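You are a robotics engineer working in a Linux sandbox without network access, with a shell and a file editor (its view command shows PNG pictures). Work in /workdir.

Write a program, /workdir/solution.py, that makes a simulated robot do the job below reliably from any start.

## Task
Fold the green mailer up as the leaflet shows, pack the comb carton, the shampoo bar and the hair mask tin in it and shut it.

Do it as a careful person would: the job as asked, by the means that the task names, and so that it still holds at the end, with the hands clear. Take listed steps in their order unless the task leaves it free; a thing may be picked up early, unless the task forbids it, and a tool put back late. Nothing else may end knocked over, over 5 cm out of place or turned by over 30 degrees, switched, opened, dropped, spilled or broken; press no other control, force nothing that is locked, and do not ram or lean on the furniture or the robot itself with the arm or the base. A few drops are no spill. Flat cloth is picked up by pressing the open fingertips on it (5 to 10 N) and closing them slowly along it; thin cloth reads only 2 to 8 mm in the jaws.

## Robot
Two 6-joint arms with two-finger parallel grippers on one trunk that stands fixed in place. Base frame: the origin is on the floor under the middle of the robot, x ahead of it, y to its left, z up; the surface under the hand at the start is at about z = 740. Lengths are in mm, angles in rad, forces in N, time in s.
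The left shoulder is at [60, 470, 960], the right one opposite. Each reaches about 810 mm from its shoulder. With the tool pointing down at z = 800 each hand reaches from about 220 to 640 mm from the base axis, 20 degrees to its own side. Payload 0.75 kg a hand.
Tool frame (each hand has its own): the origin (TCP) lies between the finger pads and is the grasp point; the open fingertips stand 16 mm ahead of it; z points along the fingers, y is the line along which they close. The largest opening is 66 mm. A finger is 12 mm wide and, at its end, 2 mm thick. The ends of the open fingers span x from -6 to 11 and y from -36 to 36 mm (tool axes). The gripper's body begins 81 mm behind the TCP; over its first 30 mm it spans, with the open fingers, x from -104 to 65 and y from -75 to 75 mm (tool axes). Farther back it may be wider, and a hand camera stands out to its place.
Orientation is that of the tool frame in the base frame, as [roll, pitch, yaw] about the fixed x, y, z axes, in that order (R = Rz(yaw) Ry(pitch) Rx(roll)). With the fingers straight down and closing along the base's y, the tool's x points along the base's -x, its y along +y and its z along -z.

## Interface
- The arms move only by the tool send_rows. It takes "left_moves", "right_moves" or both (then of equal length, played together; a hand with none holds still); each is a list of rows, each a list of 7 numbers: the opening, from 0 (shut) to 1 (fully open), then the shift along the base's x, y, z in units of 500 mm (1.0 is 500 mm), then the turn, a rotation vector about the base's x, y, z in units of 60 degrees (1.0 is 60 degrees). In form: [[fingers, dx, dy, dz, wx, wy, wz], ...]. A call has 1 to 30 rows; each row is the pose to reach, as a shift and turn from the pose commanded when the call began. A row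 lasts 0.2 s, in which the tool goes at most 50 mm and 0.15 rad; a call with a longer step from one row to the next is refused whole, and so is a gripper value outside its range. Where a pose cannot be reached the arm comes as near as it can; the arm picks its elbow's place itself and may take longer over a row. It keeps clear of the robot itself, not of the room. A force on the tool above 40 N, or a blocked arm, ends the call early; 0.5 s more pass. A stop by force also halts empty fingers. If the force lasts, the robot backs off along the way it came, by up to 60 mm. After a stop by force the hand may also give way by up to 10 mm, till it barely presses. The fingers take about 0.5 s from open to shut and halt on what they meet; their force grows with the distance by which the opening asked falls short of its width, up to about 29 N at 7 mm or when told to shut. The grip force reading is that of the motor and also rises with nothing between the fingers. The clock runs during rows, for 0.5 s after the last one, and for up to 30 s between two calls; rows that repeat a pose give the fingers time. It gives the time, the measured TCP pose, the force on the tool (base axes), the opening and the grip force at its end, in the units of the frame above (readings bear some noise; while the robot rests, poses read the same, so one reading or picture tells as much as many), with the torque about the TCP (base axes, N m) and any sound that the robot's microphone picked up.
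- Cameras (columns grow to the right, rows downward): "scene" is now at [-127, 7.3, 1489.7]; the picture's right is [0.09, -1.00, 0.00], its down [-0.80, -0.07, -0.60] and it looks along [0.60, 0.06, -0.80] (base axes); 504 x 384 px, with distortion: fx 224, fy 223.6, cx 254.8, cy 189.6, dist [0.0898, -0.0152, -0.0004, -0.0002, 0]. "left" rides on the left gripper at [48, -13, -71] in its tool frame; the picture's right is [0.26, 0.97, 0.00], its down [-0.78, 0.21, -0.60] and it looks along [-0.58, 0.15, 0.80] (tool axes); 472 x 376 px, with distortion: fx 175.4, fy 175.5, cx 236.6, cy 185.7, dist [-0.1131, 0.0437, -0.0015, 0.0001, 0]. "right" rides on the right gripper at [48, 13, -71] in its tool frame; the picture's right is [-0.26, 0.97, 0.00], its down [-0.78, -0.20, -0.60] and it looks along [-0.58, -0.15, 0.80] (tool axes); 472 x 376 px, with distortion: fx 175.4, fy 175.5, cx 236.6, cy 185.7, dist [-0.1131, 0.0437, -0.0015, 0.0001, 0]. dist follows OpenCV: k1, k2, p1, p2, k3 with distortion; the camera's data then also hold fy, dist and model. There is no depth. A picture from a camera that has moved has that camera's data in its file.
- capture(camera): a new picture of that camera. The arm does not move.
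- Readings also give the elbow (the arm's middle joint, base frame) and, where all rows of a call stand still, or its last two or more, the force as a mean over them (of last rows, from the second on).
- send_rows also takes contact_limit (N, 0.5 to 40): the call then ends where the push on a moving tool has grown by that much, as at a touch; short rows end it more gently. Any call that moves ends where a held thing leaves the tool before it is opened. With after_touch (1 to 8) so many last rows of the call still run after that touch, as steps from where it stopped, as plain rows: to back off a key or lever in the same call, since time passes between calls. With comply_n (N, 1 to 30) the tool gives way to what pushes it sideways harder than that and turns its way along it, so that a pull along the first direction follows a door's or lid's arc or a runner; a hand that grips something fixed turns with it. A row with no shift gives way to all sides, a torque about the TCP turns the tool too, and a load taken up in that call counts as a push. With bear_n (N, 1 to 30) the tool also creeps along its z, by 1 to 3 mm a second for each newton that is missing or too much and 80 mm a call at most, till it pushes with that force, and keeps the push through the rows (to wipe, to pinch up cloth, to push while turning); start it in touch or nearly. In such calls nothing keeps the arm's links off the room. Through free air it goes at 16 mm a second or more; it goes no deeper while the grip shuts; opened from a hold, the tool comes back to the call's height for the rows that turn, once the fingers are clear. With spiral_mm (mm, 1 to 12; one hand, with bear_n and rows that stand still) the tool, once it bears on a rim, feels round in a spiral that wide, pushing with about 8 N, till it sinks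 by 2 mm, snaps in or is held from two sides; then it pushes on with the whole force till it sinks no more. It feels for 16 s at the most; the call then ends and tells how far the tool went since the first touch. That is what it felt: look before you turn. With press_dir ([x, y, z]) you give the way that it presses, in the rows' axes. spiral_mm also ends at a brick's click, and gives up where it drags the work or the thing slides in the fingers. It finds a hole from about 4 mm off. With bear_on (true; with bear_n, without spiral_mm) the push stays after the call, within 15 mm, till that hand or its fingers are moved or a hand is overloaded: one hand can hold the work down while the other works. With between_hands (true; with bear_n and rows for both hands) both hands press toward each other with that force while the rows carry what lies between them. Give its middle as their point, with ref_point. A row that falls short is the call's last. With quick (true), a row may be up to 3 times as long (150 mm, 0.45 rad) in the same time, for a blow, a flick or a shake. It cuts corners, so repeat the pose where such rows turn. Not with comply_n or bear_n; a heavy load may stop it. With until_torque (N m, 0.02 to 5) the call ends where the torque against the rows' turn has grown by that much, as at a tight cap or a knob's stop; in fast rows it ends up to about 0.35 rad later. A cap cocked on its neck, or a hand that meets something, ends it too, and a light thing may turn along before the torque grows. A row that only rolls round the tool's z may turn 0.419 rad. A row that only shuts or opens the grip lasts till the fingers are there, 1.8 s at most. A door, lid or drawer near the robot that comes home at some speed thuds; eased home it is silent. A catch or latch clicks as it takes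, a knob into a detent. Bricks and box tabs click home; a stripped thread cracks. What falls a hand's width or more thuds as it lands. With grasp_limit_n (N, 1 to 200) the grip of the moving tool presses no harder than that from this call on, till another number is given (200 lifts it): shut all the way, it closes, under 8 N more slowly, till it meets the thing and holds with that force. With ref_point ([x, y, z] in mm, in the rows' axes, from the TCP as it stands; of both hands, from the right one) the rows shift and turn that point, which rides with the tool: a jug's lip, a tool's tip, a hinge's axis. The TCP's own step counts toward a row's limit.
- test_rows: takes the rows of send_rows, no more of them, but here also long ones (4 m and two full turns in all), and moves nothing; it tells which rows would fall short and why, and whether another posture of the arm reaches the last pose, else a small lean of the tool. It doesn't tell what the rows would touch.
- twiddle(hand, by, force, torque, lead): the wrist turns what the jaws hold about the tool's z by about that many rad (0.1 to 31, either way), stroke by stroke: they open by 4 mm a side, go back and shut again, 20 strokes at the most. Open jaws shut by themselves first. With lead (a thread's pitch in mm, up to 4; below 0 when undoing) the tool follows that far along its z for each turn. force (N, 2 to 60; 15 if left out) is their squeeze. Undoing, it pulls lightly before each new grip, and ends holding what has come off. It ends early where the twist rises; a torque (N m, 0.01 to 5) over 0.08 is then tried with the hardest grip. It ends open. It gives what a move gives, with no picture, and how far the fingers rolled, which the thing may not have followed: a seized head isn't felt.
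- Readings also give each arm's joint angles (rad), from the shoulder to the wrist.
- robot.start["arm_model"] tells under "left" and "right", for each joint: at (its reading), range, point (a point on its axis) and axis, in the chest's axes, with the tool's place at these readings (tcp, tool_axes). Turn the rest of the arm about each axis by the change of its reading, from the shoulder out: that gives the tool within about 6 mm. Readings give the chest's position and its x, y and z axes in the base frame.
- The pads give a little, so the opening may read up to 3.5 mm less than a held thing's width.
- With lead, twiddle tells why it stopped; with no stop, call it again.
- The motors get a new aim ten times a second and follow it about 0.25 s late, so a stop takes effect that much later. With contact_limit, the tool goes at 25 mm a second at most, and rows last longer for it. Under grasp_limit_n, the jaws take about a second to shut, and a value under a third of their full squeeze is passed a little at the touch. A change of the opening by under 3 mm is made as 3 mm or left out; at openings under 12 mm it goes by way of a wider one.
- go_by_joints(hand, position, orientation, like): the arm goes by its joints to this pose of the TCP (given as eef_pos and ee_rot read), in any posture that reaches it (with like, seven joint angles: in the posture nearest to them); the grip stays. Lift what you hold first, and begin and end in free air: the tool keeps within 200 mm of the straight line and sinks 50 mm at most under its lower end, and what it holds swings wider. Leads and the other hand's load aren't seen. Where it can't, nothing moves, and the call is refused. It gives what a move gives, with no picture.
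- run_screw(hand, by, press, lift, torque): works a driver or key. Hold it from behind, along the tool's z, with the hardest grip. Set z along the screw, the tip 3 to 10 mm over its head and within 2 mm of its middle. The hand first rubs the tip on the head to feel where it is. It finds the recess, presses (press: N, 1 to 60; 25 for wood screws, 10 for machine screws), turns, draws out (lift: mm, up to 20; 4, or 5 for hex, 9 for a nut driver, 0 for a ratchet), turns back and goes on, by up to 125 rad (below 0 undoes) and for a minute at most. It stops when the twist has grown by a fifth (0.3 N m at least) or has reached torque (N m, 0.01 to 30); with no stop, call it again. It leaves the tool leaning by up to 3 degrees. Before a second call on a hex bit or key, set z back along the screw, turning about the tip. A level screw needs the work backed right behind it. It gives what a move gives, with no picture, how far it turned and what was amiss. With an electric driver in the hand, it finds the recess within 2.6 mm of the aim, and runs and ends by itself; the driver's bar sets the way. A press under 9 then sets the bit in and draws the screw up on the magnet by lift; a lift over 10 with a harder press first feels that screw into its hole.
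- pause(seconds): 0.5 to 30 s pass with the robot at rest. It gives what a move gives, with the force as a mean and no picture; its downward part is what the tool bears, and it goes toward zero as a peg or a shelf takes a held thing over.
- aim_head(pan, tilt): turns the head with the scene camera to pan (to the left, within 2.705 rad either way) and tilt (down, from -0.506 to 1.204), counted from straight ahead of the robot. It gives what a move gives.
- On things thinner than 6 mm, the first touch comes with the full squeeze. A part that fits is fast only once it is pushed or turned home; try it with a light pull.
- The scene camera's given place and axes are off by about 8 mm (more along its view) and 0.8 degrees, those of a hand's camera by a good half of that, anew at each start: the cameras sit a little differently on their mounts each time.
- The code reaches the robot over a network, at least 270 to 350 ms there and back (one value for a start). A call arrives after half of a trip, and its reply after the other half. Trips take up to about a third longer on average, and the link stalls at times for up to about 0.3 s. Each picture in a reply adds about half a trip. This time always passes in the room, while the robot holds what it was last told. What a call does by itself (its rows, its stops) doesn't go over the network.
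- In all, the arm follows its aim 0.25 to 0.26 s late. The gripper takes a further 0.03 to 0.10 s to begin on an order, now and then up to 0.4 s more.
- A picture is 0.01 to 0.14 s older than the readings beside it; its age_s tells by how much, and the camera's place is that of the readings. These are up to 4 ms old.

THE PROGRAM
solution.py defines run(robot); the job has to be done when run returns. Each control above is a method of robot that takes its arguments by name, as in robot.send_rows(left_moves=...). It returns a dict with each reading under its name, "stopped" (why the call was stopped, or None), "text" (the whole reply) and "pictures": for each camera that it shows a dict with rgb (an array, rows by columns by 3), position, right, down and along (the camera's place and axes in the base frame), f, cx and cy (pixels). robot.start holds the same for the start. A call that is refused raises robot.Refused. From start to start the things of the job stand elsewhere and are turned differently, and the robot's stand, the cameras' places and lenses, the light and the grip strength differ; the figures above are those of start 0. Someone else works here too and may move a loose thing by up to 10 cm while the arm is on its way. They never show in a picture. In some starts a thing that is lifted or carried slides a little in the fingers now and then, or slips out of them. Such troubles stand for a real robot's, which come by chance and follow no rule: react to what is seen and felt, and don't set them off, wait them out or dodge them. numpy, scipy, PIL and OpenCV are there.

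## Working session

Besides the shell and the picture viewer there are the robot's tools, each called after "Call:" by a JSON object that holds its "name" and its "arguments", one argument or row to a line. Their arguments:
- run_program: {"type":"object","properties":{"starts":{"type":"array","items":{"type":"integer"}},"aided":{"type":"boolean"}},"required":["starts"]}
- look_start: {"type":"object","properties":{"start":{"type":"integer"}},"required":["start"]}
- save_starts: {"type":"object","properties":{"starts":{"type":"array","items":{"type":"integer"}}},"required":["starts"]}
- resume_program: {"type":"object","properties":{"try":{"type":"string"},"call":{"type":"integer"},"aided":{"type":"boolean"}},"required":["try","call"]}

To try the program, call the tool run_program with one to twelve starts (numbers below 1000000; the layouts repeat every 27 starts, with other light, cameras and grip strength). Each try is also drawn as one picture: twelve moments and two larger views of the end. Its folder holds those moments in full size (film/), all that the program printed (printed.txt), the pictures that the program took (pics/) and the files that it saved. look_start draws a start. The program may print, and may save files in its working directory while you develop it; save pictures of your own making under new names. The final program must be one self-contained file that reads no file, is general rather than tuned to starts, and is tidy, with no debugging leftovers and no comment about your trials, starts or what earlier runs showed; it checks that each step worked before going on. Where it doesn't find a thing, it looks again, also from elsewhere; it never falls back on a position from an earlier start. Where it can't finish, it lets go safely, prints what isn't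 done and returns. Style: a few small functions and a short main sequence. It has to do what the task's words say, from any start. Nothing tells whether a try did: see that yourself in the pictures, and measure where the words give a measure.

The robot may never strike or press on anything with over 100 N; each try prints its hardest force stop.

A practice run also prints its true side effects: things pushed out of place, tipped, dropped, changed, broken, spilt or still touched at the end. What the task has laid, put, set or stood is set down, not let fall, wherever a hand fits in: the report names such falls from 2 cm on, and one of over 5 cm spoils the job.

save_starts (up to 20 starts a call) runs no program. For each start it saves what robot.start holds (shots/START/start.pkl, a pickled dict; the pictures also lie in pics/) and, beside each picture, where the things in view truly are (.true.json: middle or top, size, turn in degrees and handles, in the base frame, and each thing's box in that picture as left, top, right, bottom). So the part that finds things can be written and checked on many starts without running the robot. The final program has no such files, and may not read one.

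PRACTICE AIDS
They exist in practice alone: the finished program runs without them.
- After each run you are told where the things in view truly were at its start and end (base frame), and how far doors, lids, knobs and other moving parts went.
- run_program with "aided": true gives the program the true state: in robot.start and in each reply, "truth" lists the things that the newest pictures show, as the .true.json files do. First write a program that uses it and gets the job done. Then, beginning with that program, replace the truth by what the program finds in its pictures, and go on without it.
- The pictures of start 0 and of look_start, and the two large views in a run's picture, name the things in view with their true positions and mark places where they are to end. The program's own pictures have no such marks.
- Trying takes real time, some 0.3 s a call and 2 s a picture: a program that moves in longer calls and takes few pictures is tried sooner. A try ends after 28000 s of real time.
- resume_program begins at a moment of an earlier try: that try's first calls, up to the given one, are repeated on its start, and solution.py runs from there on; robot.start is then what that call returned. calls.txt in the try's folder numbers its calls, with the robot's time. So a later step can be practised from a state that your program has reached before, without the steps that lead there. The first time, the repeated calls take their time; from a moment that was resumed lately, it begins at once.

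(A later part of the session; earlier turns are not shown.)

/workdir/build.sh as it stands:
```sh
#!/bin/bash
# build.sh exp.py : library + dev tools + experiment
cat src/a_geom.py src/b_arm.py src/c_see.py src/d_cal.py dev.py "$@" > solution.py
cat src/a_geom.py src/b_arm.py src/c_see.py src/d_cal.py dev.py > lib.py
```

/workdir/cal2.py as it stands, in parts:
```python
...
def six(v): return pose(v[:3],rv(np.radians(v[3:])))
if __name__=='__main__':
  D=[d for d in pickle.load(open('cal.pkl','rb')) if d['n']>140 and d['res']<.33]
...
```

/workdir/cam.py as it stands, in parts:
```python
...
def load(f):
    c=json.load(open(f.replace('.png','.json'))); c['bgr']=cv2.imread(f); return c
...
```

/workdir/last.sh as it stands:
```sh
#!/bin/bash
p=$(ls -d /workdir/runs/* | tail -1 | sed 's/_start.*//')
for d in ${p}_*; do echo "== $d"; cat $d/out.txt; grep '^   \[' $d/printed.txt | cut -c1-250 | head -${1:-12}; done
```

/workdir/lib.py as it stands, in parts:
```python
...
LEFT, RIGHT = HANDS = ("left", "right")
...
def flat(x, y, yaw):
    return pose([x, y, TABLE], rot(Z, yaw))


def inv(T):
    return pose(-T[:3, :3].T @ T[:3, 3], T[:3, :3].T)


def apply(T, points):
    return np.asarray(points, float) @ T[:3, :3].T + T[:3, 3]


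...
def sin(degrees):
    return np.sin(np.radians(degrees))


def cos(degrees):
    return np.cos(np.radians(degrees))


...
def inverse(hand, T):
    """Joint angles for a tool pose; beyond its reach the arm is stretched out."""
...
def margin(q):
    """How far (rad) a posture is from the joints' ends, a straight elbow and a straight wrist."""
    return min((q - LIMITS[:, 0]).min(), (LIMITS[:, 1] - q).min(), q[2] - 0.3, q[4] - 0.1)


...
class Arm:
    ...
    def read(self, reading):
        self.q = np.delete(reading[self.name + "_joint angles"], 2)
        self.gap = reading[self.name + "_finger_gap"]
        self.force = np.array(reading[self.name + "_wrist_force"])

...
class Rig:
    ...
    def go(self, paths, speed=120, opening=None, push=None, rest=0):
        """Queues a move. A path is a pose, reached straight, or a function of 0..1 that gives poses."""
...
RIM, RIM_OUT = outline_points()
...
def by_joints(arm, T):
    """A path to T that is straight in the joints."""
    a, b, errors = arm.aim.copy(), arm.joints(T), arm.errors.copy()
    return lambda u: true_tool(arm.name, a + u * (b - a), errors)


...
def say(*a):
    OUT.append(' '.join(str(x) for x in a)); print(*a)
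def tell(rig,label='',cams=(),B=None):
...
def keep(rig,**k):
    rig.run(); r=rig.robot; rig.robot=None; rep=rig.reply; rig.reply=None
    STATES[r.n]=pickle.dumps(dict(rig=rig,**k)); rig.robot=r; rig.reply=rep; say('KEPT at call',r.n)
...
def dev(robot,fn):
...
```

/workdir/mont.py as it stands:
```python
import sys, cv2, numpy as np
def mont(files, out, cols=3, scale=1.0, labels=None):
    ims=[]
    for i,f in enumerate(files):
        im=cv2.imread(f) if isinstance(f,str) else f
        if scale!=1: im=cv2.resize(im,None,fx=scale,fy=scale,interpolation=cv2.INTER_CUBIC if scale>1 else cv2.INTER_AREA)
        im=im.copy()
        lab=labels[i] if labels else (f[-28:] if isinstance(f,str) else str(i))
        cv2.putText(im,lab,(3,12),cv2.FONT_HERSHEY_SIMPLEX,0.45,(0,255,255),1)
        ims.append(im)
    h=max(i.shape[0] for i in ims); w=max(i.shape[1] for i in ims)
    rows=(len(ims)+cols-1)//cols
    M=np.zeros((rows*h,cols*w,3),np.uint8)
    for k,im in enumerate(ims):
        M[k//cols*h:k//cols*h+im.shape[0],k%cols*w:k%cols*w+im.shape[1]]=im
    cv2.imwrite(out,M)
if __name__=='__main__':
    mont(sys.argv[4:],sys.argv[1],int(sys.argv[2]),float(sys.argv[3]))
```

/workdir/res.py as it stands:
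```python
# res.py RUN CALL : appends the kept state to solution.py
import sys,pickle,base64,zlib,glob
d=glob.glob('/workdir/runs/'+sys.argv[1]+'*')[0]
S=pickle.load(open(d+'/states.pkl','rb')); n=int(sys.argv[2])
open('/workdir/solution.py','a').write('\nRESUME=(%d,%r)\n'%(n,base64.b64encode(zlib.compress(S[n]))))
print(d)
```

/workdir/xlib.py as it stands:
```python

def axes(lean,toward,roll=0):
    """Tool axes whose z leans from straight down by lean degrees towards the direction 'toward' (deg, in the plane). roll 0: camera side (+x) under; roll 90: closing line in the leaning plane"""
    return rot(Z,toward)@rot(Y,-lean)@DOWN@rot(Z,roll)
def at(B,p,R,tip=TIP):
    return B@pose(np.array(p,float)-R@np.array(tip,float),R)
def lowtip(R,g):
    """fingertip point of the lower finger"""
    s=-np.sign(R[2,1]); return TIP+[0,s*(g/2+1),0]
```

```bash
cd /workdir; cat src/c_see.py src/d_cal.py
```

```text
# ------------------------------------------------------------------ vision
# The mailer's own frame: origin under the middle of its floor, x to its right, y to its lid.

CARD = 3.0
HALF_OUTLINE = [
    [(10, -130), (90, -130)], [(92, -128), (118, -126.5), (143, -111), (143, -62.5)],
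    [(145, -60.5), (164, -60.5)], [(172, -55), (241, -55), (241, -46)], [(241, -17), (241, 17)],
    [(241, 46), (241, 55), (172, 55)], [(164, 60.5), (145, 60.5)],
    [(143, 62.5), (143, 111), (118, 126.5), (98, 128)],
    [(96, 136), (108, 142), (125, 157), (143, 180), (143, 215), (83, 237)],
    [(76, 247), (76, 290), (73.6, 299), (67, 305.6), (58, 308), (0, 308)]]


def outline_points(step=3.0):
    """Points on the flat blank's rim, and the rim's outward normals there."""
    points, normals = [], []
    for line in HALF_OUTLINE:
        for a, b in zip(np.array(line[:-1], float), np.array(line[1:], float)):
            n, d = max(int(np.linalg.norm(b - a) / step), 1), unit(b - a)
            for x, y in a + (np.arange(n)[:, None] + 0.5) / n * (b - a):
                points += [[x, y, CARD], [-x, y, CARD]]
                normals += [[d[1], -d[0], 0], [-d[1], -d[0], 0]]
    return np.array(points), np.array(normals)


RIM, RIM_OUT = outline_points()


def camera_pose(picture):
    return pose(picture["position"], frame(picture["along"], picture["right"]))


def project(picture, camera, points):
    """Pixels of points, for a camera whose pose is given in the points' frame."""
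    p = apply(inv(camera), points)
    depth = np.maximum(p[..., 2], 1e-3)
    x, y = np.clip(p[..., 0] / depth, -9, 9), np.clip(p[..., 1] / depth, -9, 9)
    k1, k2, p1, p2, _ = picture.get("dist", np.zeros(5))
    r = x * x + y * y
    k = 1 + k1 * np.minimum(r, 4) + k2 * np.minimum(r, 4) ** 2
    u = x * k + 2 * p1 * x * y + p2 * (r + 2 * x * x)
    v = y * k + p1 * (r + 2 * y * y) + 2 * p2 * x * y
    return np.stack([u * picture["f"] + picture["cx"], v * picture.get("fy", picture["f"]) + picture["cy"]], -1)


def sample(image, pixels, outside=0.0):
    return map_coordinates(image, [pixels[..., 1], pixels[..., 0]], order=1, cval=outside)


def greenness(picture):
    """Above 0.1 on the mailer, under -0.06 on the wood, near 0 on the robot."""
    rgb = cv2.GaussianBlur(picture["rgb"].astype(np.float32), (0, 0), 0.6)
    return (rgb[..., 1] - rgb[..., 0]) / (rgb[..., 1] + rgb[..., 0] + 25)


def rim_score(picture, cameras, inset):
    """For each camera pose (mailer's frame), how much of the rim has green inside and wood outside."""
    signed = cv2.GaussianBlur(np.clip((greenness(picture) - 0.02) * 10, -1, 1), (0, 0), 1.5)
    pairs = RIM[::3] + np.array([-inset, inset])[:, None, None] * RIM_OUT[::3]
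    values = sample(signed, np.array([project(picture, C, pairs) for C in cameras]))
    return (np.maximum(values[:, 0], 0) * np.maximum(-values[:, 1], 0)).sum(1)


def grid(*axes):
    return np.stack(np.meshgrid(*axes), -1).reshape(-1, len(axes))


def find_rim(picture, camera, green, reach):
    """The rim points that show near their projections: (points, pixels, normals in the picture)."""
    pixels = project(picture, camera, RIM)
    along = project(picture, camera, RIM + np.cross(RIM_OUT, Z)) - pixels
    normals = along[:, ::-1] * [1, -1] / (np.linalg.norm(along, axis=1, keepdims=True) + 1e-9)
    normals *= np.sign(np.sum(normals * (project(picture, camera, RIM + RIM_OUT) - pixels), 1, keepdims=True))
    s = np.arange(-reach - 2, reach + 2.01, 0.5)
    g = sample(green, pixels[:, None] + s[:, None] * normals[:, None], np.nan)
    drop = np.nan_to_num(np.where((g[:, :-8] > 0.1) & (g[:, 8:] < -0.05), g[:, 3:-5] - g[:, 5:-3], 0))
    weight = drop * (abs(np.arange(drop.shape[1]) - drop.argmax(1)[:, None]) <= 2)
    found = drop.max(1) > 0.03
    shift = (weight * s[4:-4]).sum(1)[found] / weight.sum(1)[found]
    return RIM[found], pixels[found] + shift[:, None] * normals[found], normals[found]


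def fit_blank(picture, camera, reaches=(10, 7, 5, 3, 3)):
    """The camera's pose in the flat blank's frame, a whitening matrix of its error, and the points that fit."""
    green = greenness(picture)
    for reach in reaches:
        points, pixels, normals = find_rim(picture, camera, green, reach)
        off = lambda C: np.sum((project(picture, C, points) - pixels) * normals, 1)
        for _ in range(3):
            r = off(camera)
            J = np.column_stack([(off(camera @ small(e)) - r) / 0.01 for e in np.eye(6) * 0.01])
            w = 1 / (1 + (5 * r / reach) ** 2)
            H = J.T @ (J * w[:, None]) + np.eye(6) * 0.01
            camera = camera @ small(-np.linalg.solve(H, J.T @ (w * r)))
    spread = np.linalg.inv(H) * 1.2 + np.diag([0.5, 0.5, 0.5, 0.1, 0.1, 0.1]) ** 2
    return camera, np.linalg.cholesky(np.linalg.inv(spread)).T, int((abs(r) < 0.8).sum())


def blank_from_scene(picture):
    """The flat blank's pose in the base frame, or None."""
    camera = camera_pose(picture)
    cells = np.c_[grid(np.arange(100, 640, 8.0), np.arange(-600, 400, 8.0)), np.zeros(68 * 125) + TABLE]
    green = cells[sample(greenness(picture), project(picture, camera, cells)) > 0.1]
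    if len(green) < 300:
        return None
    best = np.r_[np.median(green[:, :2], axis=0) - [40, 0], -90]
    for shift, angle, count, inset in ((75, 60, 13, 18), (14, 10, 7, 12), (4, 3, 7, 10)):
        steps = np.linspace(-1, 1, count)
        tried = best + grid(steps * shift, steps * shift, steps * angle)
        score = rim_score(picture, [inv(flat(*t)) @ camera for t in tried], inset)
        best = tried[score.argmax()]
    return best if score.max() > 15 else None


def blank_from_hand(picture, camera, doubt):
    """Fits the blank from a camera pose (blank's frame) whose axes may be off by doubt degrees."""
    for span, count, inset in ((doubt, int(doubt) + 2, 9), (1.5, 4, 6)):
        steps = np.linspace(-span, span, count)
        tried = [camera @ small(np.r_[0, 0, 0, t]) for t in grid(steps, steps, steps)]
        camera = tried[rim_score(picture, tried, inset).argmax()]
    return fit_blank(picture, camera)


# ------------------------------------------------------------- calibration

# Views of the blank: point looked at (mailer's frame), distance, lean outwards, lean aside, roll.
VIEWS = [(0, 40, 300, 5, 0, 0), (0, 0, 210, 25, 30, 30), (0, 60, 200, 25, 25, 100), (0, 100, 230, 25, -5, 150),
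         (0, 40, 190, 30, -30, 70), (0, 20, 200, 10, -25, -30), (0, 60, 220, 10, 0, -110)]
HULL = np.array([[0, y, 16] for y in (-36, 36)] + [[-104, y, z] for y in (-25, 25) for z in (-81, -140)]
                + [[x, y, z] for x in (-35, 35) for y in (-75, 75) for z in (-81, -125)] + [[65, 0, -70]])


def leaning(hand, point, out, aside=0, roll=0):
    """Tool axes that lean away from the shoulder by out degrees, as seen from there towards point."""
    x, y = (point - shoulder(hand))[:2]
    return turn(Z * np.arctan2(y, x)) @ rot(Y, -out) @ rot(X, aside) @ DOWN @ rot(Z, roll)


def parked(hand):
    point = np.array([340.0, 340.0 * SIDE[hand], 980.0])
    return pose(point, leaning(hand, point, 10))


def view_pose(arm, target, distance, out, aside, roll, floor=TABLE + 50):
    """A pose from which the hand's camera has target in the half of its picture that the fingers leave free."""
    for more in range(0, 60, 5):
        R = leaning(arm.name, target, out + more, aside, roll)
        camera = pose(R=R) @ CAMERA[arm.name]
        T = pose(target - apply(camera, distance * unit([0, -0.4, 1])), R)
        hull = apply(T, HULL)
        T[2, 3] += max(0, floor - hull[:, 2].min(), 880 - hull[hull[:, 0] < 215, 2].min(initial=880))
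        if margin(arm.joints(T)) > 0.12 and hull[:, 0].max() < 630:
            return T
    return None


def by_joints(arm, T):
    """A path to T that is straight in the joints."""
    a, b, errors = arm.aim.copy(), arm.joints(T), arm.errors.copy()
    return lambda u: true_tool(arm.name, a + u * (b - a), errors)


def joints_of(hand, picture):
    return inverse(hand, camera_pose(picture) @ inv(CAMERA[hand]))


class Survey:
    """Finds the arms' errors and the flat blank's poses from the hand cameras' views of the blank."""

    def __init__(self, rig, blank):
        self.rig, self.guess = rig, np.array(blank)
        self.blanks, self.views = [np.array(blank)], []

    @property
    def blank(self):
        return flat(*self.blanks[-1])

    def add(self, hand, picture):
        q = joints_of(hand, picture)
        known = sum(view[0] == hand for view in self.views)
        camera = inv(self.blank) @ true_camera(hand, q, self.rig[hand].errors)
        camera, weights, count = blank_from_hand(picture, camera, (9, 7, 5, 3)[min(known, 3)])
        if count < 130:
            return False
        self.views.append((hand, q, camera, weights, len(self.blanks) - 1))
        self.solve()
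        return True

    def solve(self):
        def residuals(x):
            errors, blanks = dict(zip(HANDS, x[:36].reshape(2, 18) * ERROR_SPREAD)), x[36:].reshape(-1, 3)
            return np.concatenate(
                [x[:36], (blanks[0] - self.guess) / [12, 12, 1], (blanks - self.blanks).ravel() / 100]
                + [W @ local(flat(*blanks[i]) @ C, true_camera(h, q, errors[h])) for h, q, C, W, i in self.views])

        start = np.concatenate([self.rig[h].errors / ERROR_SPREAD for h in HANDS] + self.blanks)
        x = descend(residuals, start, 4)
        for hand, errors in zip(HANDS, x[:36].reshape(2, 18)):
            self.rig[hand].errors = errors * ERROR_SPREAD
        self.blanks = list(x[36:].reshape(-1, 3))
        self.misfit = residuals(x)

    def look_round(self, hand, views):
        arm, good = self.rig[hand], 0
        for x, y, distance, out, aside, roll in views:
            s = SIDE[hand]
            T = view_pose(arm, apply(self.blank, [x, y, 0]), distance, out, aside * s, roll * s)
            if T is not None:
                self.rig.go({hand: by_joints(arm, T)}, speed=200, rest=1)
                good += self.add(hand, self.rig.look(hand))
        return good


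def calibrate(rig):
    for hand in HANDS:
        rig.home(hand, parked(hand))
    blank = blank_from_scene(rig.look("scene"))
    survey = Survey(rig, blank)
    for hand in (RIGHT, LEFT):
        survey.look_round(hand, VIEWS)
        rig.go({hand: by_joints(rig[hand], parked(hand))}, speed=200)
    rig.run()
    return survey
```

Call:
{"name": "run_program", "arguments": {
  "starts": [9],
  "aided": true
}}

```text
start 9: the program ran to its end; ended at 96 s after 35 calls; force stops 0; side effects: order box is still touched; picture: runs/011_start9/film.png
truly, at the start (base frame, mm): green mailer middle [345.0, -78.0, 741.0], turned -98.0 degrees; comb carton middle [568.0, 249.0, 748.0], turned 157.0 degrees; green mailer inside top [349.0, -79.0, 743.0], turned -98.0 degrees; shampoo bar middle [431.0, 246.0, 750.0], turned 174.0 degrees; hair mask tin middle [485.0, 117.0, 749.0], turned -18.0 degrees; green mailer left inner wall middle [374.0, 126.0, 741.0], turned to 0.0 degrees (shut 90.0, open 0.0); green mailer front wall middle [252.0, -65.0, 741.0], turned to 0.0 degrees (shut 90.0, open 0.0); green mailer back wall middle [439.0, -91.0, 741.0], turned to -0.0 degrees (shut 90.0, open 0.0); green mailer right outer wall middle [327.0, -206.0, 741.0], turned to -0.0 degrees (shut 90.0, open 0.0); green mailer left wall top middle [368.0, 88.0, 741.0], turned to 0.0 degrees (shut 90.0, open 0.0); green mailer right front ear middle [237.0, -180.0, 741.0], turned to -0.0 degrees (shut 90.0, open 0.0); green mailer right back ear middle [421.0, -206.0, 741.0], turned to 0.0 degrees (shut 90.0, open 0.0); green mailer right wall top middle [322.0, -244.0, 741.0], turned to 0.0 degrees (shut 90.0, open 0.0); green mailer left outer wall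 middle [363.0, 50.0, 741.0], turned to -0.0 degrees (shut 90.0, open 0.0); green mailer left front ear middle [269.0, 50.0, 741.0], turned to -0.0 degrees (shut 90.0, open 0.0); green mailer left back ear middle [453.0, 24.0, 741.0], turned to 0.0 degrees (shut 90.0, open 0.0)
truly, at the end (base frame, mm): green mailer middle [345.0, -79.0, 741.0], turned -98.0 degrees; comb carton middle [568.0, 249.0, 748.0], turned 157.0 degrees; green mailer inside top [349.0, -79.0, 743.0], turned -98.0 degrees; shampoo bar middle [431.0, 246.0, 750.0], turned 174.0 degrees; hair mask tin middle [485.0, 117.0, 749.0], turned -18.0 degrees; green mailer right inner wall middle [317.0, -283.0, 742.0], turned to -0.0 degrees (shut 90.0, open 0.0); green mailer left outer wall middle [363.0, 49.0, 741.0], turned to 0.0 degrees (shut 90.0, open 0.0); green mailer right wall top middle [322.0, -245.0, 742.0], turned to -0.0 degrees (shut 90.0, open 0.0); green mailer front wall middle [252.0, -66.0, 742.0], turned to 0.0 degrees (shut 90.0, open 0.0); green mailer back wall middle [439.0, -92.0, 742.0], turned to 0.0 degrees (shut 90.0, open 0.0); green mailer left front ear middle [269.0, 50.0, 742.0], turned to 0.0 degrees (shut 90.0, open 0.0); green mailer left back ear middle [453.0, 24.0, 742.0], turned to 0.0 degrees (shut 90.0, open 0.0); green mailer left wall top middle [368.0, 88.0, 741.0], turned to -0.0 degrees (shut 90.0, open 0.0); green mailer right outer wall middle [327.0, -206.0, 742.0], turned to 0.0 degrees (shut 90.0, open 0.0); green mailer left inner wall middle [374.0, 126.0, 741.0], turned to -0.0 degrees (shut 90.0, open 0.0); green mailer right front ear middle [237.0, -181.0, 742.0], turned to 0.0 degrees (shut 90.0, open 0.0)
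truly, parts that move: green mailer left inner wall turns from 90 (shut) to 0 (open) degrees: 0 at the start, 0 to 0 on the way, -0 at the end; green mailer front wall turns from 90 (shut) to 0 (open) degrees: 0 at the start, 0 to 0 on the way, 0 at the end; green mailer back wall turns from 90 (shut) to 0 (open) degrees: -0 at the start, -0 to -0 on the way, 0 at the end; green mailer right outer wall turns from 90 (shut) to 0 (open) degrees: -0 at the start, -0 to -0 on the way, 0 at the end; green mailer left wall top turns from 90 (shut) to 0 (open) degrees: 0 at the start, 0 to 0 on the way, -0 at the end; green mailer right front ear turns from 90 (shut) to 0 (open) degrees: -0 at the start, -0 to -0 on the way, 0 at the end; green mailer right back ear turns from 90 (shut) to 0 (open) degrees: 0 at the start, 0 to 0 on the way, 0 at the end; green mailer right wall top turns from 90 (shut) to 0 (open) degrees: 0 at the start, 0 to 0 on the way, -0 at the end
```

```bash
cd /workdir; ./last.sh; ls start0/pics shots/9/pics v | head -80
```

```text
== /workdir/runs/011_start9
KEPT at call 32
[33 84s] hold box[345, -78, 741] -98 t0 |  | l [-43  -2   7] e[-3 -2  1] F[-5  8 22] g0
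KEPT at call 33
[[ 0.   0.5 -0.8]
 [ 1.  -0.   0. ]
 [-0.  -0.8 -0.5]] [ 2.5 34.  16. ]
Traceback (most recent call last):
  File "solution.py", line 561, in dev
    else: fn(Rig(spy))
          ~~^^^^^^^^^^
  File "solution.py", line 586, in main
    t('down',['right'])
    ~^^^^^^^^^^^^^^^^^^
  File "solution.py", line 585, in t
    tell(rig,l,c,B=B); say('   tip',apply(inv(B)@rig[RIGHT].tool,tp))
    ~~~~^^^^^^^^^^^^^
  File "solution.py", line 536, in tell
    rig.run(); r=rig.robot; n0=r.n
    ~~~~~~~^^
  File "solution.py", line 280, in run
    raise Failed(self.reply["stopped"] or "short")
<run_path>.Failed: short

   [35] ["right hand out of reach, approached as far as the arm can: row 18 (row 18: the arm would meet the robot's body; short by 6.0 mm and 0.0 rad)"]
shots/9/pics:
000_left.json
000_left.png
000_left.true.json
000_right.json
000_right.png
000_right.true.json
000_scene.json
000_scene.png
000_scene.true.json

start0/pics:
000_left.json
000_left.png
000_right.json
000_right.png
000_scene.json
000_scene.png

v:
a.png
b.png
```

View /workdir/runs/011_start9/film.png

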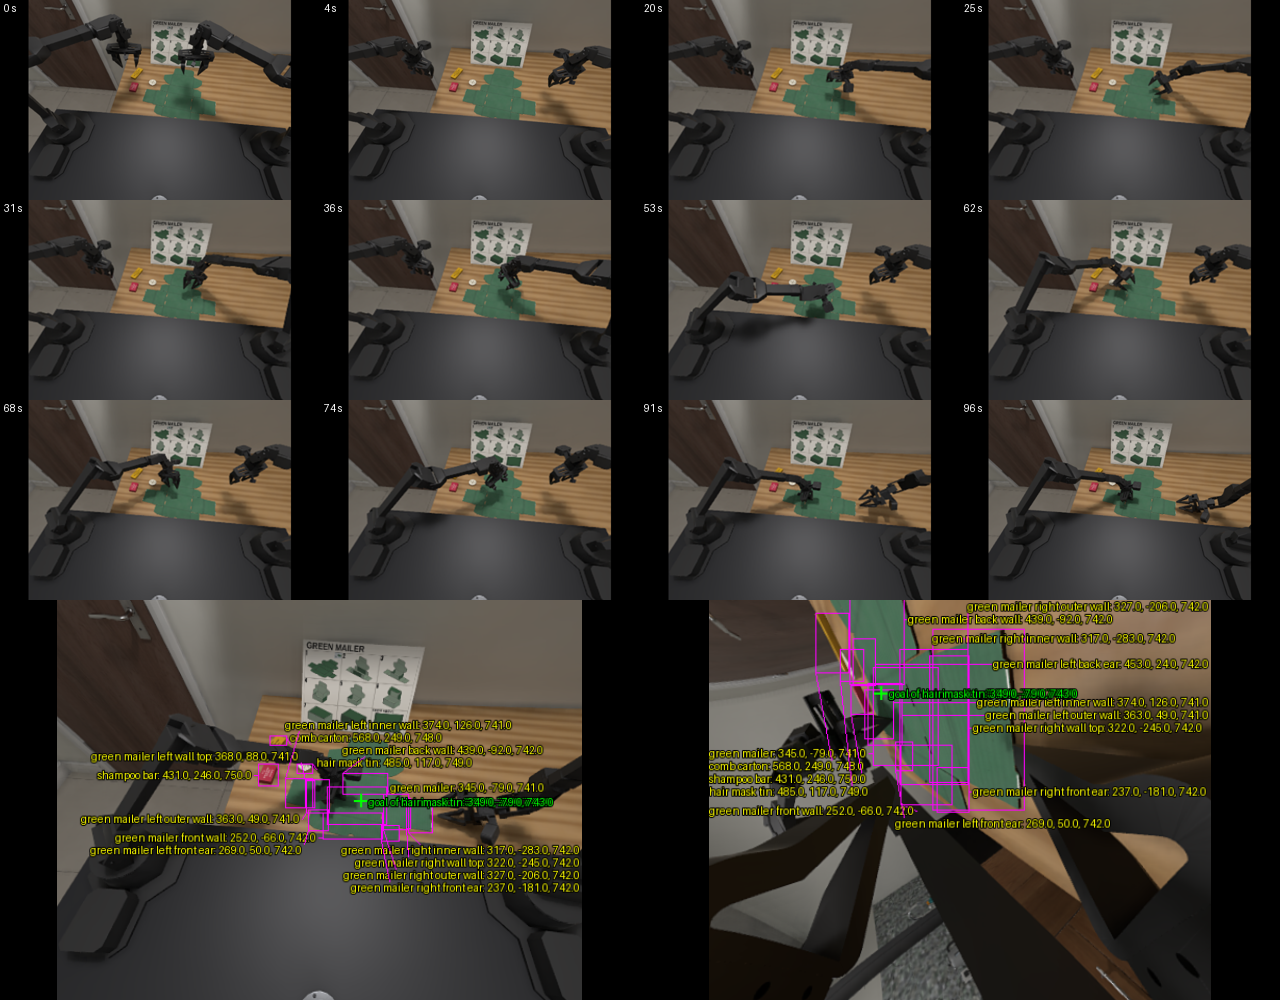

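```bash
cd /workdir; ls runs/011_start9 runs/011_start9/film; cat runs/011_start9/calls.txt | tail -4 | cut -c1-300; python3 -c "
from lib import *
import pickle
L=pickle.load(open('runs/011_start9/log.pkl','rb'))
print(L[-1][3]['text'])
"
```

```text
runs/011_start9:
calls.txt
film
film.png
log.pkl
out.txt
pics
printed.txt
solution.py
states.pkl

runs/011_start9/film:
00_0s.png
01_4s.png
02_20s.png
03_25s.png
04_31s.png
05_36s.png
06_53s.png
07_62s.png
08_68s.png
09_74s.png
10_91s.png
11_96s.png
32 78.7 s send_rows
33 84.0 s send_rows
34 90.9 s send_rows
35 95.4 s send_rows
t: 95.4
left_eef_pos: [344.5, -33.1, 759.8]
left_ee_rot: [3.105, 0.496, 1.327]
left_wrist_force: [-1.7, 4.1, 14.7]
left_ft_torque: [0.08, 0.13, 0.0]
left_finger_gap: 0.0
left_finger_force: 25.9
left_joint angles: [0.937, 0.853, 0.0, 1.347, 0.585, 0.665, -1.285]
left_elbow: [217.0, 256.1, 1111.9]
right_eef_pos: [287.6, -321.9, 785.8]
right_ee_rot: [-2.184, 0.03, -0.065]
right_wrist_force: [-6.0, 1.4, 8.1]
right_ft_torque: [-0.33, 0.01, 0.04]
right_finger_gap: 65.9
right_finger_force: 0.1
right_joint angles: [-0.07, 0.478, 0.0, 2.564, 1.477, 0.965, 1.728]
right_elbow: [250.0, -482.8, 1198.9]
right hand out of reach, approached as far as the arm can: row 18 (row 18: the arm would meet the robot's body; short by 6.0 mm and 0.0 rad)
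left joints allow a turn about the tool's z of: [1.745, -4.363]
right joints allow a turn about the tool's z of: [1.222, 0.0]
chest position: [-0.3, 0.2, 960.1]
chest axes: [[1.0, 0.0, 0.0002], [0.0, 1.0, -0.0001], [-0.0002, 0.0001, 1.0]]
head pan, tilt: [0.087, 0.993]
```

```bash
cd /workdir; cat > e7.py <<'E'
def main(rig,sv):
    B=sv.blank
    R=axes(58,180,90); tp=lowtip(R,66); say(tp)
    rig.go({RIGHT:by_joints(rig[RIGHT],at(B,[255,0,50],R,tp))},speed=200)
    rig.go({RIGHT:at(B,[255,0,1],R,tp)},speed=60); rig.go({},push={RIGHT:[0,0,-5]},rest=2)
    def t(l,c=()):
        tell(rig,l,c,B=B); say('   tip',apply(inv(B)@rig[RIGHT].tool,tp))
    t('down',['right'])
    keep(rig,sv=sv)
    for x in (246,242,239,236,233,230,225):
        rig.go({RIGHT:at(B,[x,0,1],R,tp)},speed=20,rest=1); t(x)
    t('',['right','left'])
    rig.go({},push={RIGHT:[0,0,0]})
    for a in (5,10,20,30,45):
        rig.go({RIGHT:at(B,[171+54*cos(a),0,1+70*sin(a)],R,tp)},speed=30,rest=1); t(a)
    t('',['right','left'])
    rig.go({RIGHT:at(B,[280,0,60],R,tp)}); t('away',['right'])
def run(robot): dev(robot,main)
E
./build.sh xlib.py e7.py; python3 res.py 011 33; python3 -c "
from lib import *
exec(open('xlib.py').read())
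B=flat(345,-78,-98)
for r in (90,-90):
    R=axes(58,180,r); T=at(B,[255,0,1],R,lowtip(R,66)); q=inverse(RIGHT,T); print(q,margin(q))
"
```

```text
/workdir/runs/011_start9
[-0.1  0.6  2.5  1.6  1.  -1.5] 0.5926002814530635
[-0.1  0.6  2.5  1.6  1.   1.6] 0.5755490337960985
```

Call:
{"name": "resume_program", "arguments": {
  "try": "runs/011_start9",
  "call": 33,
  "aided": true
}}

```text
start 9: the program ran to its end; ended at 112 s after 20 calls; force stops 0; side effects: order box is still touched; picture: runs/012_start9/film.png
truly, at the start (base frame, mm): green mailer middle [345.0, -78.0, 741.0], turned -98.0 degrees; comb carton middle [568.0, 249.0, 748.0], turned 157.0 degrees; green mailer inside top [349.0, -79.0, 743.0], turned -98.0 degrees; shampoo bar middle [431.0, 246.0, 750.0], turned 174.0 degrees; hair mask tin middle [485.0, 117.0, 749.0], turned -18.0 degrees; green mailer left inner wall middle [374.0, 126.0, 741.0], turned to 0.0 degrees (shut 90.0, open 0.0); green mailer front wall middle [252.0, -65.0, 741.0], turned to 0.0 degrees (shut 90.0, open 0.0); green mailer back wall middle [439.0, -91.0, 741.0], turned to -0.0 degrees (shut 90.0, open 0.0); green mailer right outer wall middle [327.0, -206.0, 741.0], turned to -0.0 degrees (shut 90.0, open 0.0); green mailer left wall top middle [368.0, 88.0, 741.0], turned to 0.0 degrees (shut 90.0, open 0.0); green mailer right front ear middle [237.0, -180.0, 741.0], turned to -0.0 degrees (shut 90.0, open 0.0); green mailer right back ear middle [421.0, -206.0, 741.0], turned to 0.0 degrees (shut 90.0, open 0.0); green mailer right wall top middle [322.0, -244.0, 741.0], turned to 0.0 degrees (shut 90.0, open 0.0); green mailer left outer wall middle [363.0, 50.0, 741.0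], turned to -0.0 degrees (shut 90.0, open 0.0); green mailer left front ear middle [269.0, 50.0, 741.0], turned to -0.0 degrees (shut 90.0, open 0.0); green mailer left back ear middle [453.0, 24.0, 741.0], turned to 0.0 degrees (shut 90.0, open 0.0)
truly, at the end (base frame, mm): green mailer middle [348.0, -70.0, 741.0], turned -98.0 degrees; comb carton middle [568.0, 249.0, 748.0], turned 157.0 degrees; green mailer inside top [352.0, -71.0, 743.0], turned -98.0 degrees; shampoo bar middle [431.0, 246.0, 750.0], turned 174.0 degrees; hair mask tin middle [485.0, 117.0, 749.0], turned -18.0 degrees; green mailer left outer wall middle [367.0, 57.0, 741.0], turned to 0.0 degrees (shut 90.0, open 0.0); green mailer front wall middle [255.0, -57.0, 742.0], turned to 0.0 degrees (shut 90.0, open 0.0); green mailer back wall middle [442.0, -84.0, 742.0], turned to 0.0 degrees (shut 90.0, open 0.0); green mailer left front ear middle [273.0, 58.0, 742.0], turned to 0.0 degrees (shut 90.0, open 0.0); green mailer right inner wall middle [319.0, -274.0, 745.0], turned to 8.0 degrees (shut 90.0, open 0.0); green mailer left back ear middle [457.0, 32.0, 742.0], turned to 0.0 degrees (shut 90.0, open 0.0); green mailer left wall top middle [372.0, 96.0, 742.0], turned to -0.0 degrees (shut 90.0, open 0.0); green mailer right wall top middle [325.0, -237.0, 742.0], turned to -1.7 degrees (shut 90.0, open 0.0); green mailer left inner wall middle [378.0, 134.0, 742.0], turned to -0.0 degrees (shut 90.0, open 0.0); green mailer right outer wall middle [330.0, -198.0, 742.0], turned to 0.1 degrees (shut 90.0, open 0.0); green mailer right front ear middle [240.0, -172.0, 742.0], turned to 0.0 degrees (shut 90.0, open 0.0)
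truly, parts that move: green mailer left inner wall turns from 90 (shut) to 0 (open) degrees: 0 at the start, 0 to 0 on the way, -0 at the end; green mailer front wall turns from 90 (shut) to 0 (open) degrees: 0 at the start, 0 to 0 on the way, 0 at the end; green mailer back wall turns from 90 (shut) to 0 (open) degrees: -0 at the start, -0 to -0 on the way, 0 at the end; green mailer right outer wall turns from 90 (shut) to 0 (open) degrees: -0 at the start, -0 to 0.7 on the way, 0.1 at the end; green mailer left wall top turns from 90 (shut) to 0 (open) degrees: 0 at the start, 0 to 0 on the way, -0 at the end; green mailer right front ear turns from 90 (shut) to 0 (open) degrees: -0 at the start, -0 to -0 on the way, 0 at the end; green mailer right back ear turns from 90 (shut) to 0 (open) degrees: 0 at the start, 0 to 0 on the way, 0 at the end; green mailer right wall top turns from 90 (shut) to 0 (open) degrees: 0 at the start, -1.7 to 15 on the way, -1.7 at the end
```

```bash
cd /workdir; ./last.sh
```

```text
== /workdir/runs/012_start9
[  2.5 -34.   16. ]
[35 90s] down box[345, -79, 741] -98 t0 |  | l [-43  -2   7] e[-3 -2  1] F[-1  4 14] g0 | r [238   3  29] e[ 1  2 -1] F[-5  0 12] g66
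   tip [256.2   2.7  -0.2]
KEPT at call 35
[36 92s] 246 box[345, -79, 741] -98 t0 |  | l [-43  -2   7] e[-3 -2  1] F[-2  3 15] g0 | r [232   4  28] e[ 4  3 -1] F[-7 -7  5] g66
   tip [250.    3.4  -0.3]
[37 93s] 242 box[345, -79, 741] -98 t0 |  | l [-43  -2   7] e[-3 -2  1] F[-2  4 15] g0 | r [225   2  29] e[ 1  2 -1] F[-3 -2  0] g66
   tip [243.    2.3   0.3]
[38 95s] 239 box[345, -79, 741] -98 t0 |  | l [-43  -2   7] e[-3 -2  1] F[-2  5 15] g0 | r [222   3  29] e[ 1  3 -1] F[ 3 -2  0] g66
   tip [240.7   3.6   0.2]
[39 96s] 236 box[345, -79, 741] -98 t0 |  | l [-43  -2   7] e[-3 -2  1] F[-1  3 15] g0 | r [222   4  29] e[ 4  4 -1] F[ -6 -10   3] g66
   tip [240.1   3.6   0.1]
[40 97s] 233 box[346, -77, 741] -98 t0 |  | l [-44  -2   6] e[-3 -2  1] F[ 0  6 15] g0 | r [220   5  29] e[ 5  5 -1] F[ -7 -17   6] g66
   tip [238.6   4.9  -0. ]
[41 98s] 230 box[347, -75, 741] -98 t0 |  | l [-44  -1   7] e[-4 -1  1] F[-3  7 20] g0 | r [218   6  28] e[ 6  6 -1] F[ -7 -17   6] g66
   tip [236.3   5.5  -0.2]
[42 100s] 225 box[348, -71, 741] -98 t0 |  | l [-46  -1   6] e[-6  0  0] F[ 0  6 15] g0 | r [214   7  29] e[ 7  7 -1] F[ -7 -17   7] g66
   tip [232.    6.4   0.2]
[44 100s]  box[348, -71, 741] -98 t0 |  | l [-46  -1   6] e[-6  0  0] F[ 0  6 15] g0 | r [214   7  29] e[ 7  7 -1] F[ -7 -17   7] g66
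   tip [232.    6.4   0.2]
[45 103s] 5 box[348, -70, 741] -98 t0 | RT1 RI1 | l [-46   0   6] e[-6  0  0] F[-1  7 18] g0 | r [213   5  33] e[ 6  5 -2] F[  5 -12 -13] g66
   tip [231.1   4.9   4.8]
[46 104s] 10 box[348, -70, 741] -98 t0 | RT3 RI3 | l [-46   0   6] e[-6  0  0] F[-2  6 17] g0 | r [212   5  39] e[ 6  4 -3] F[  5 -14 -12] g66
   tip [230.7   4.4  10.1]
[47 106s] 20 box[348, -70, 741] -98 t0 | RT8 RI9 | l [-46   0   6] e[-6  0  0] F[-1  6 17] g0 | r [210   5  51] e[ 6  5 -2] F[  6 -13 -10] g66
   tip [227.9   4.6  22.6]
[48 107s] 30 box[348, -70, 741] -98 t0 | RT12 RI14 | l [-46   0   6] e[-6  0  0] F[-2  7 17] g0 | r [205   5  63] e[ 5  4 -1] F[  7 -11  -9] g66
   tip [222.8   4.4  34.7]
[49 109s] 45 box[348, -70, 741] -98 t0 | RT15 RI26 | l [-46   0   6] e[-6  0  0] F[-1  7 17] g0 | r [194   4  79] e[3 4 0] F[  4  -5 -10] g66
   tip [212.5   4.2  50.7]
[51 109s]  box[348, -70, 741] -98 t0 | RT15 RI26 | l [-46   0   6] e[-6  0  0] F[-1  7 17] g0 | r [194   4  79] e[3 4 0] F[  4  -5 -10] g66
   tip [212.5   4.2  50.7]
[53 112s] away box[348, -70, 741] -98 t0 | RT-1 RI8 | l [-46   0   6] e[-6  0  0] F[ 0  7 16] g0 | r [262  -1  87] e[ 0 -1 -1] F[  8  -1 -12] g66
   tip [279.9  -0.7  58.7]
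```

```bash
cd /workdir; ls runs/012_start9/pics | grep png; python3 mont.py v/a.png 3 1.0 $(ls runs/012_start9/pics/*.png | tail -6)
```

```text
048_right.png
058_right.png
059_left.png
066_right.png
067_left.png
070_right.png
```

View /workdir/v/a.png

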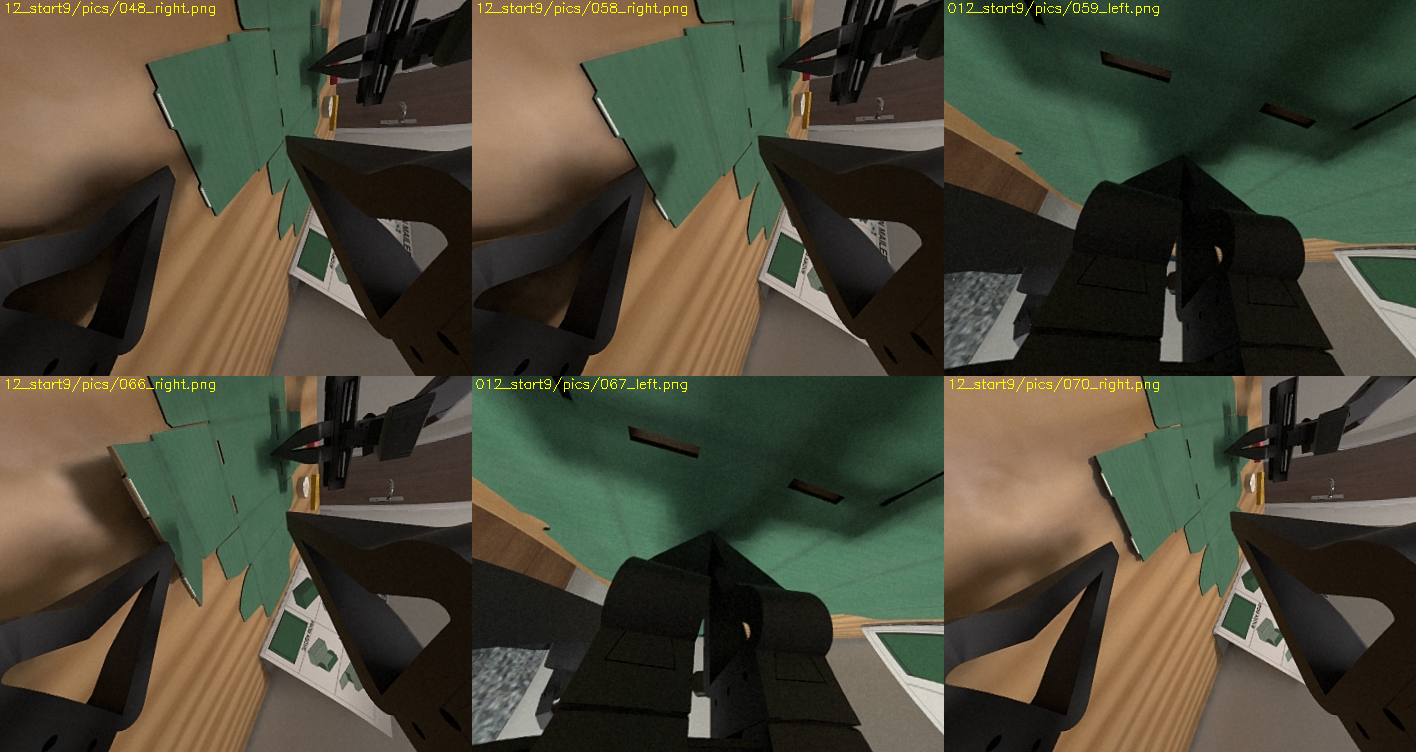

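```bash
cd /workdir; cat > lay.py <<'E'
import json,glob,numpy as np,cv2
from lib import *
def layout(s):
    d={}
    for f in glob.glob(f'shots/{s}/pics/*.true.json'):
        j=json.load(open(f)); j=j if isinstance(j,list) else j.get('things',j)
        for t in j: d[t['name']]=t
    return d
SIZES={'comb carton':(110,42),'shampoo bar':(72,48),'hair mask tin':(56,56)}
if __name__=='__main__':
    tiles=[]
    for s in range(27):
        d=layout(s); m=d['green mailer']; im=np.full((210,300,3),255,np.uint8)
        P=lambda p:np.int32(np.c_[(400-p[:,1])*.3,(750-p[:,0])*.3])
        B=flat(*m['centre'][:2],m['yaw'])
        for x,y in P(apply(flat(350,-90,-90),RIM)): im[min(max(y,0),209),min(max(x,0),299)]=(255,0,0)
        for x,y in P(apply(B,RIM)): cv2.circle(im,(int(x),int(y)),1,(0,160,0),-1)
        for k,(a,b) in SIZES.items():
            if k in d:
                t=d[k]; cv2.polylines(im,[P(apply(flat(*t['centre'][:2],t['yaw']),[[a/2,b/2,0],[-a/2,b/2,0],[-a/2,-b/2,0],[a/2,-b/2,0]]))],True,(0,0,255))
        cv2.line(im,(0,int(575*.3)),(299,int(575*.3)),(0,0,0)); cv2.putText(im,str(s),(3,15),0,.5,(0,0,0)); cv2.rectangle(im,(0,0),(299,209),(150,150,150))
        tiles.append(im)
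        print(s,[int(v) for v in m['centre'][:2]],int(m['yaw']),[k for k in d if not k.startswith('green') and k not in SIZES])
    tiles+= [np.zeros_like(im)]*3
    cv2.imwrite('v/a.png',np.vstack([np.hstack(tiles[i:i+5]) for i in range(0,30,5)]))
E
python3 lay.py | tr '\n' ';'
```

```text
0 [324, -136] -124 [];1 [344, -108] -99 [];2 [317, -165] -97 [];3 [343, -100] -106 [];4 [336, -100] -71 [];5 [307, -153] -118 [];6 [330, -105] -90 [];7 [299, -259] -106 [];8 [353, -99] -116 [];9 [345, -78] -98 [];10 [327, -95] -52 [];11 [388, -117] -119 [];12 [357, -157] -117 [];13 [300, -200] -109 [];14 [395, -198] -115 [];15 [319, -130] -63 [];16 [312, -93] -67 [];17 [290, -83] -103 [];18 [289, -91] -72 [];19 [269, -62] -91 [];20 [360, -157] -111 [];21 [357, -160] -104 [];22 [311, -141] -66 [];23 [327, -110] -129 [];24 [289, -205] -113 ['mailer leaflet'];25 [377, -151] -114 [];26 [363, -148] -111 [];
```

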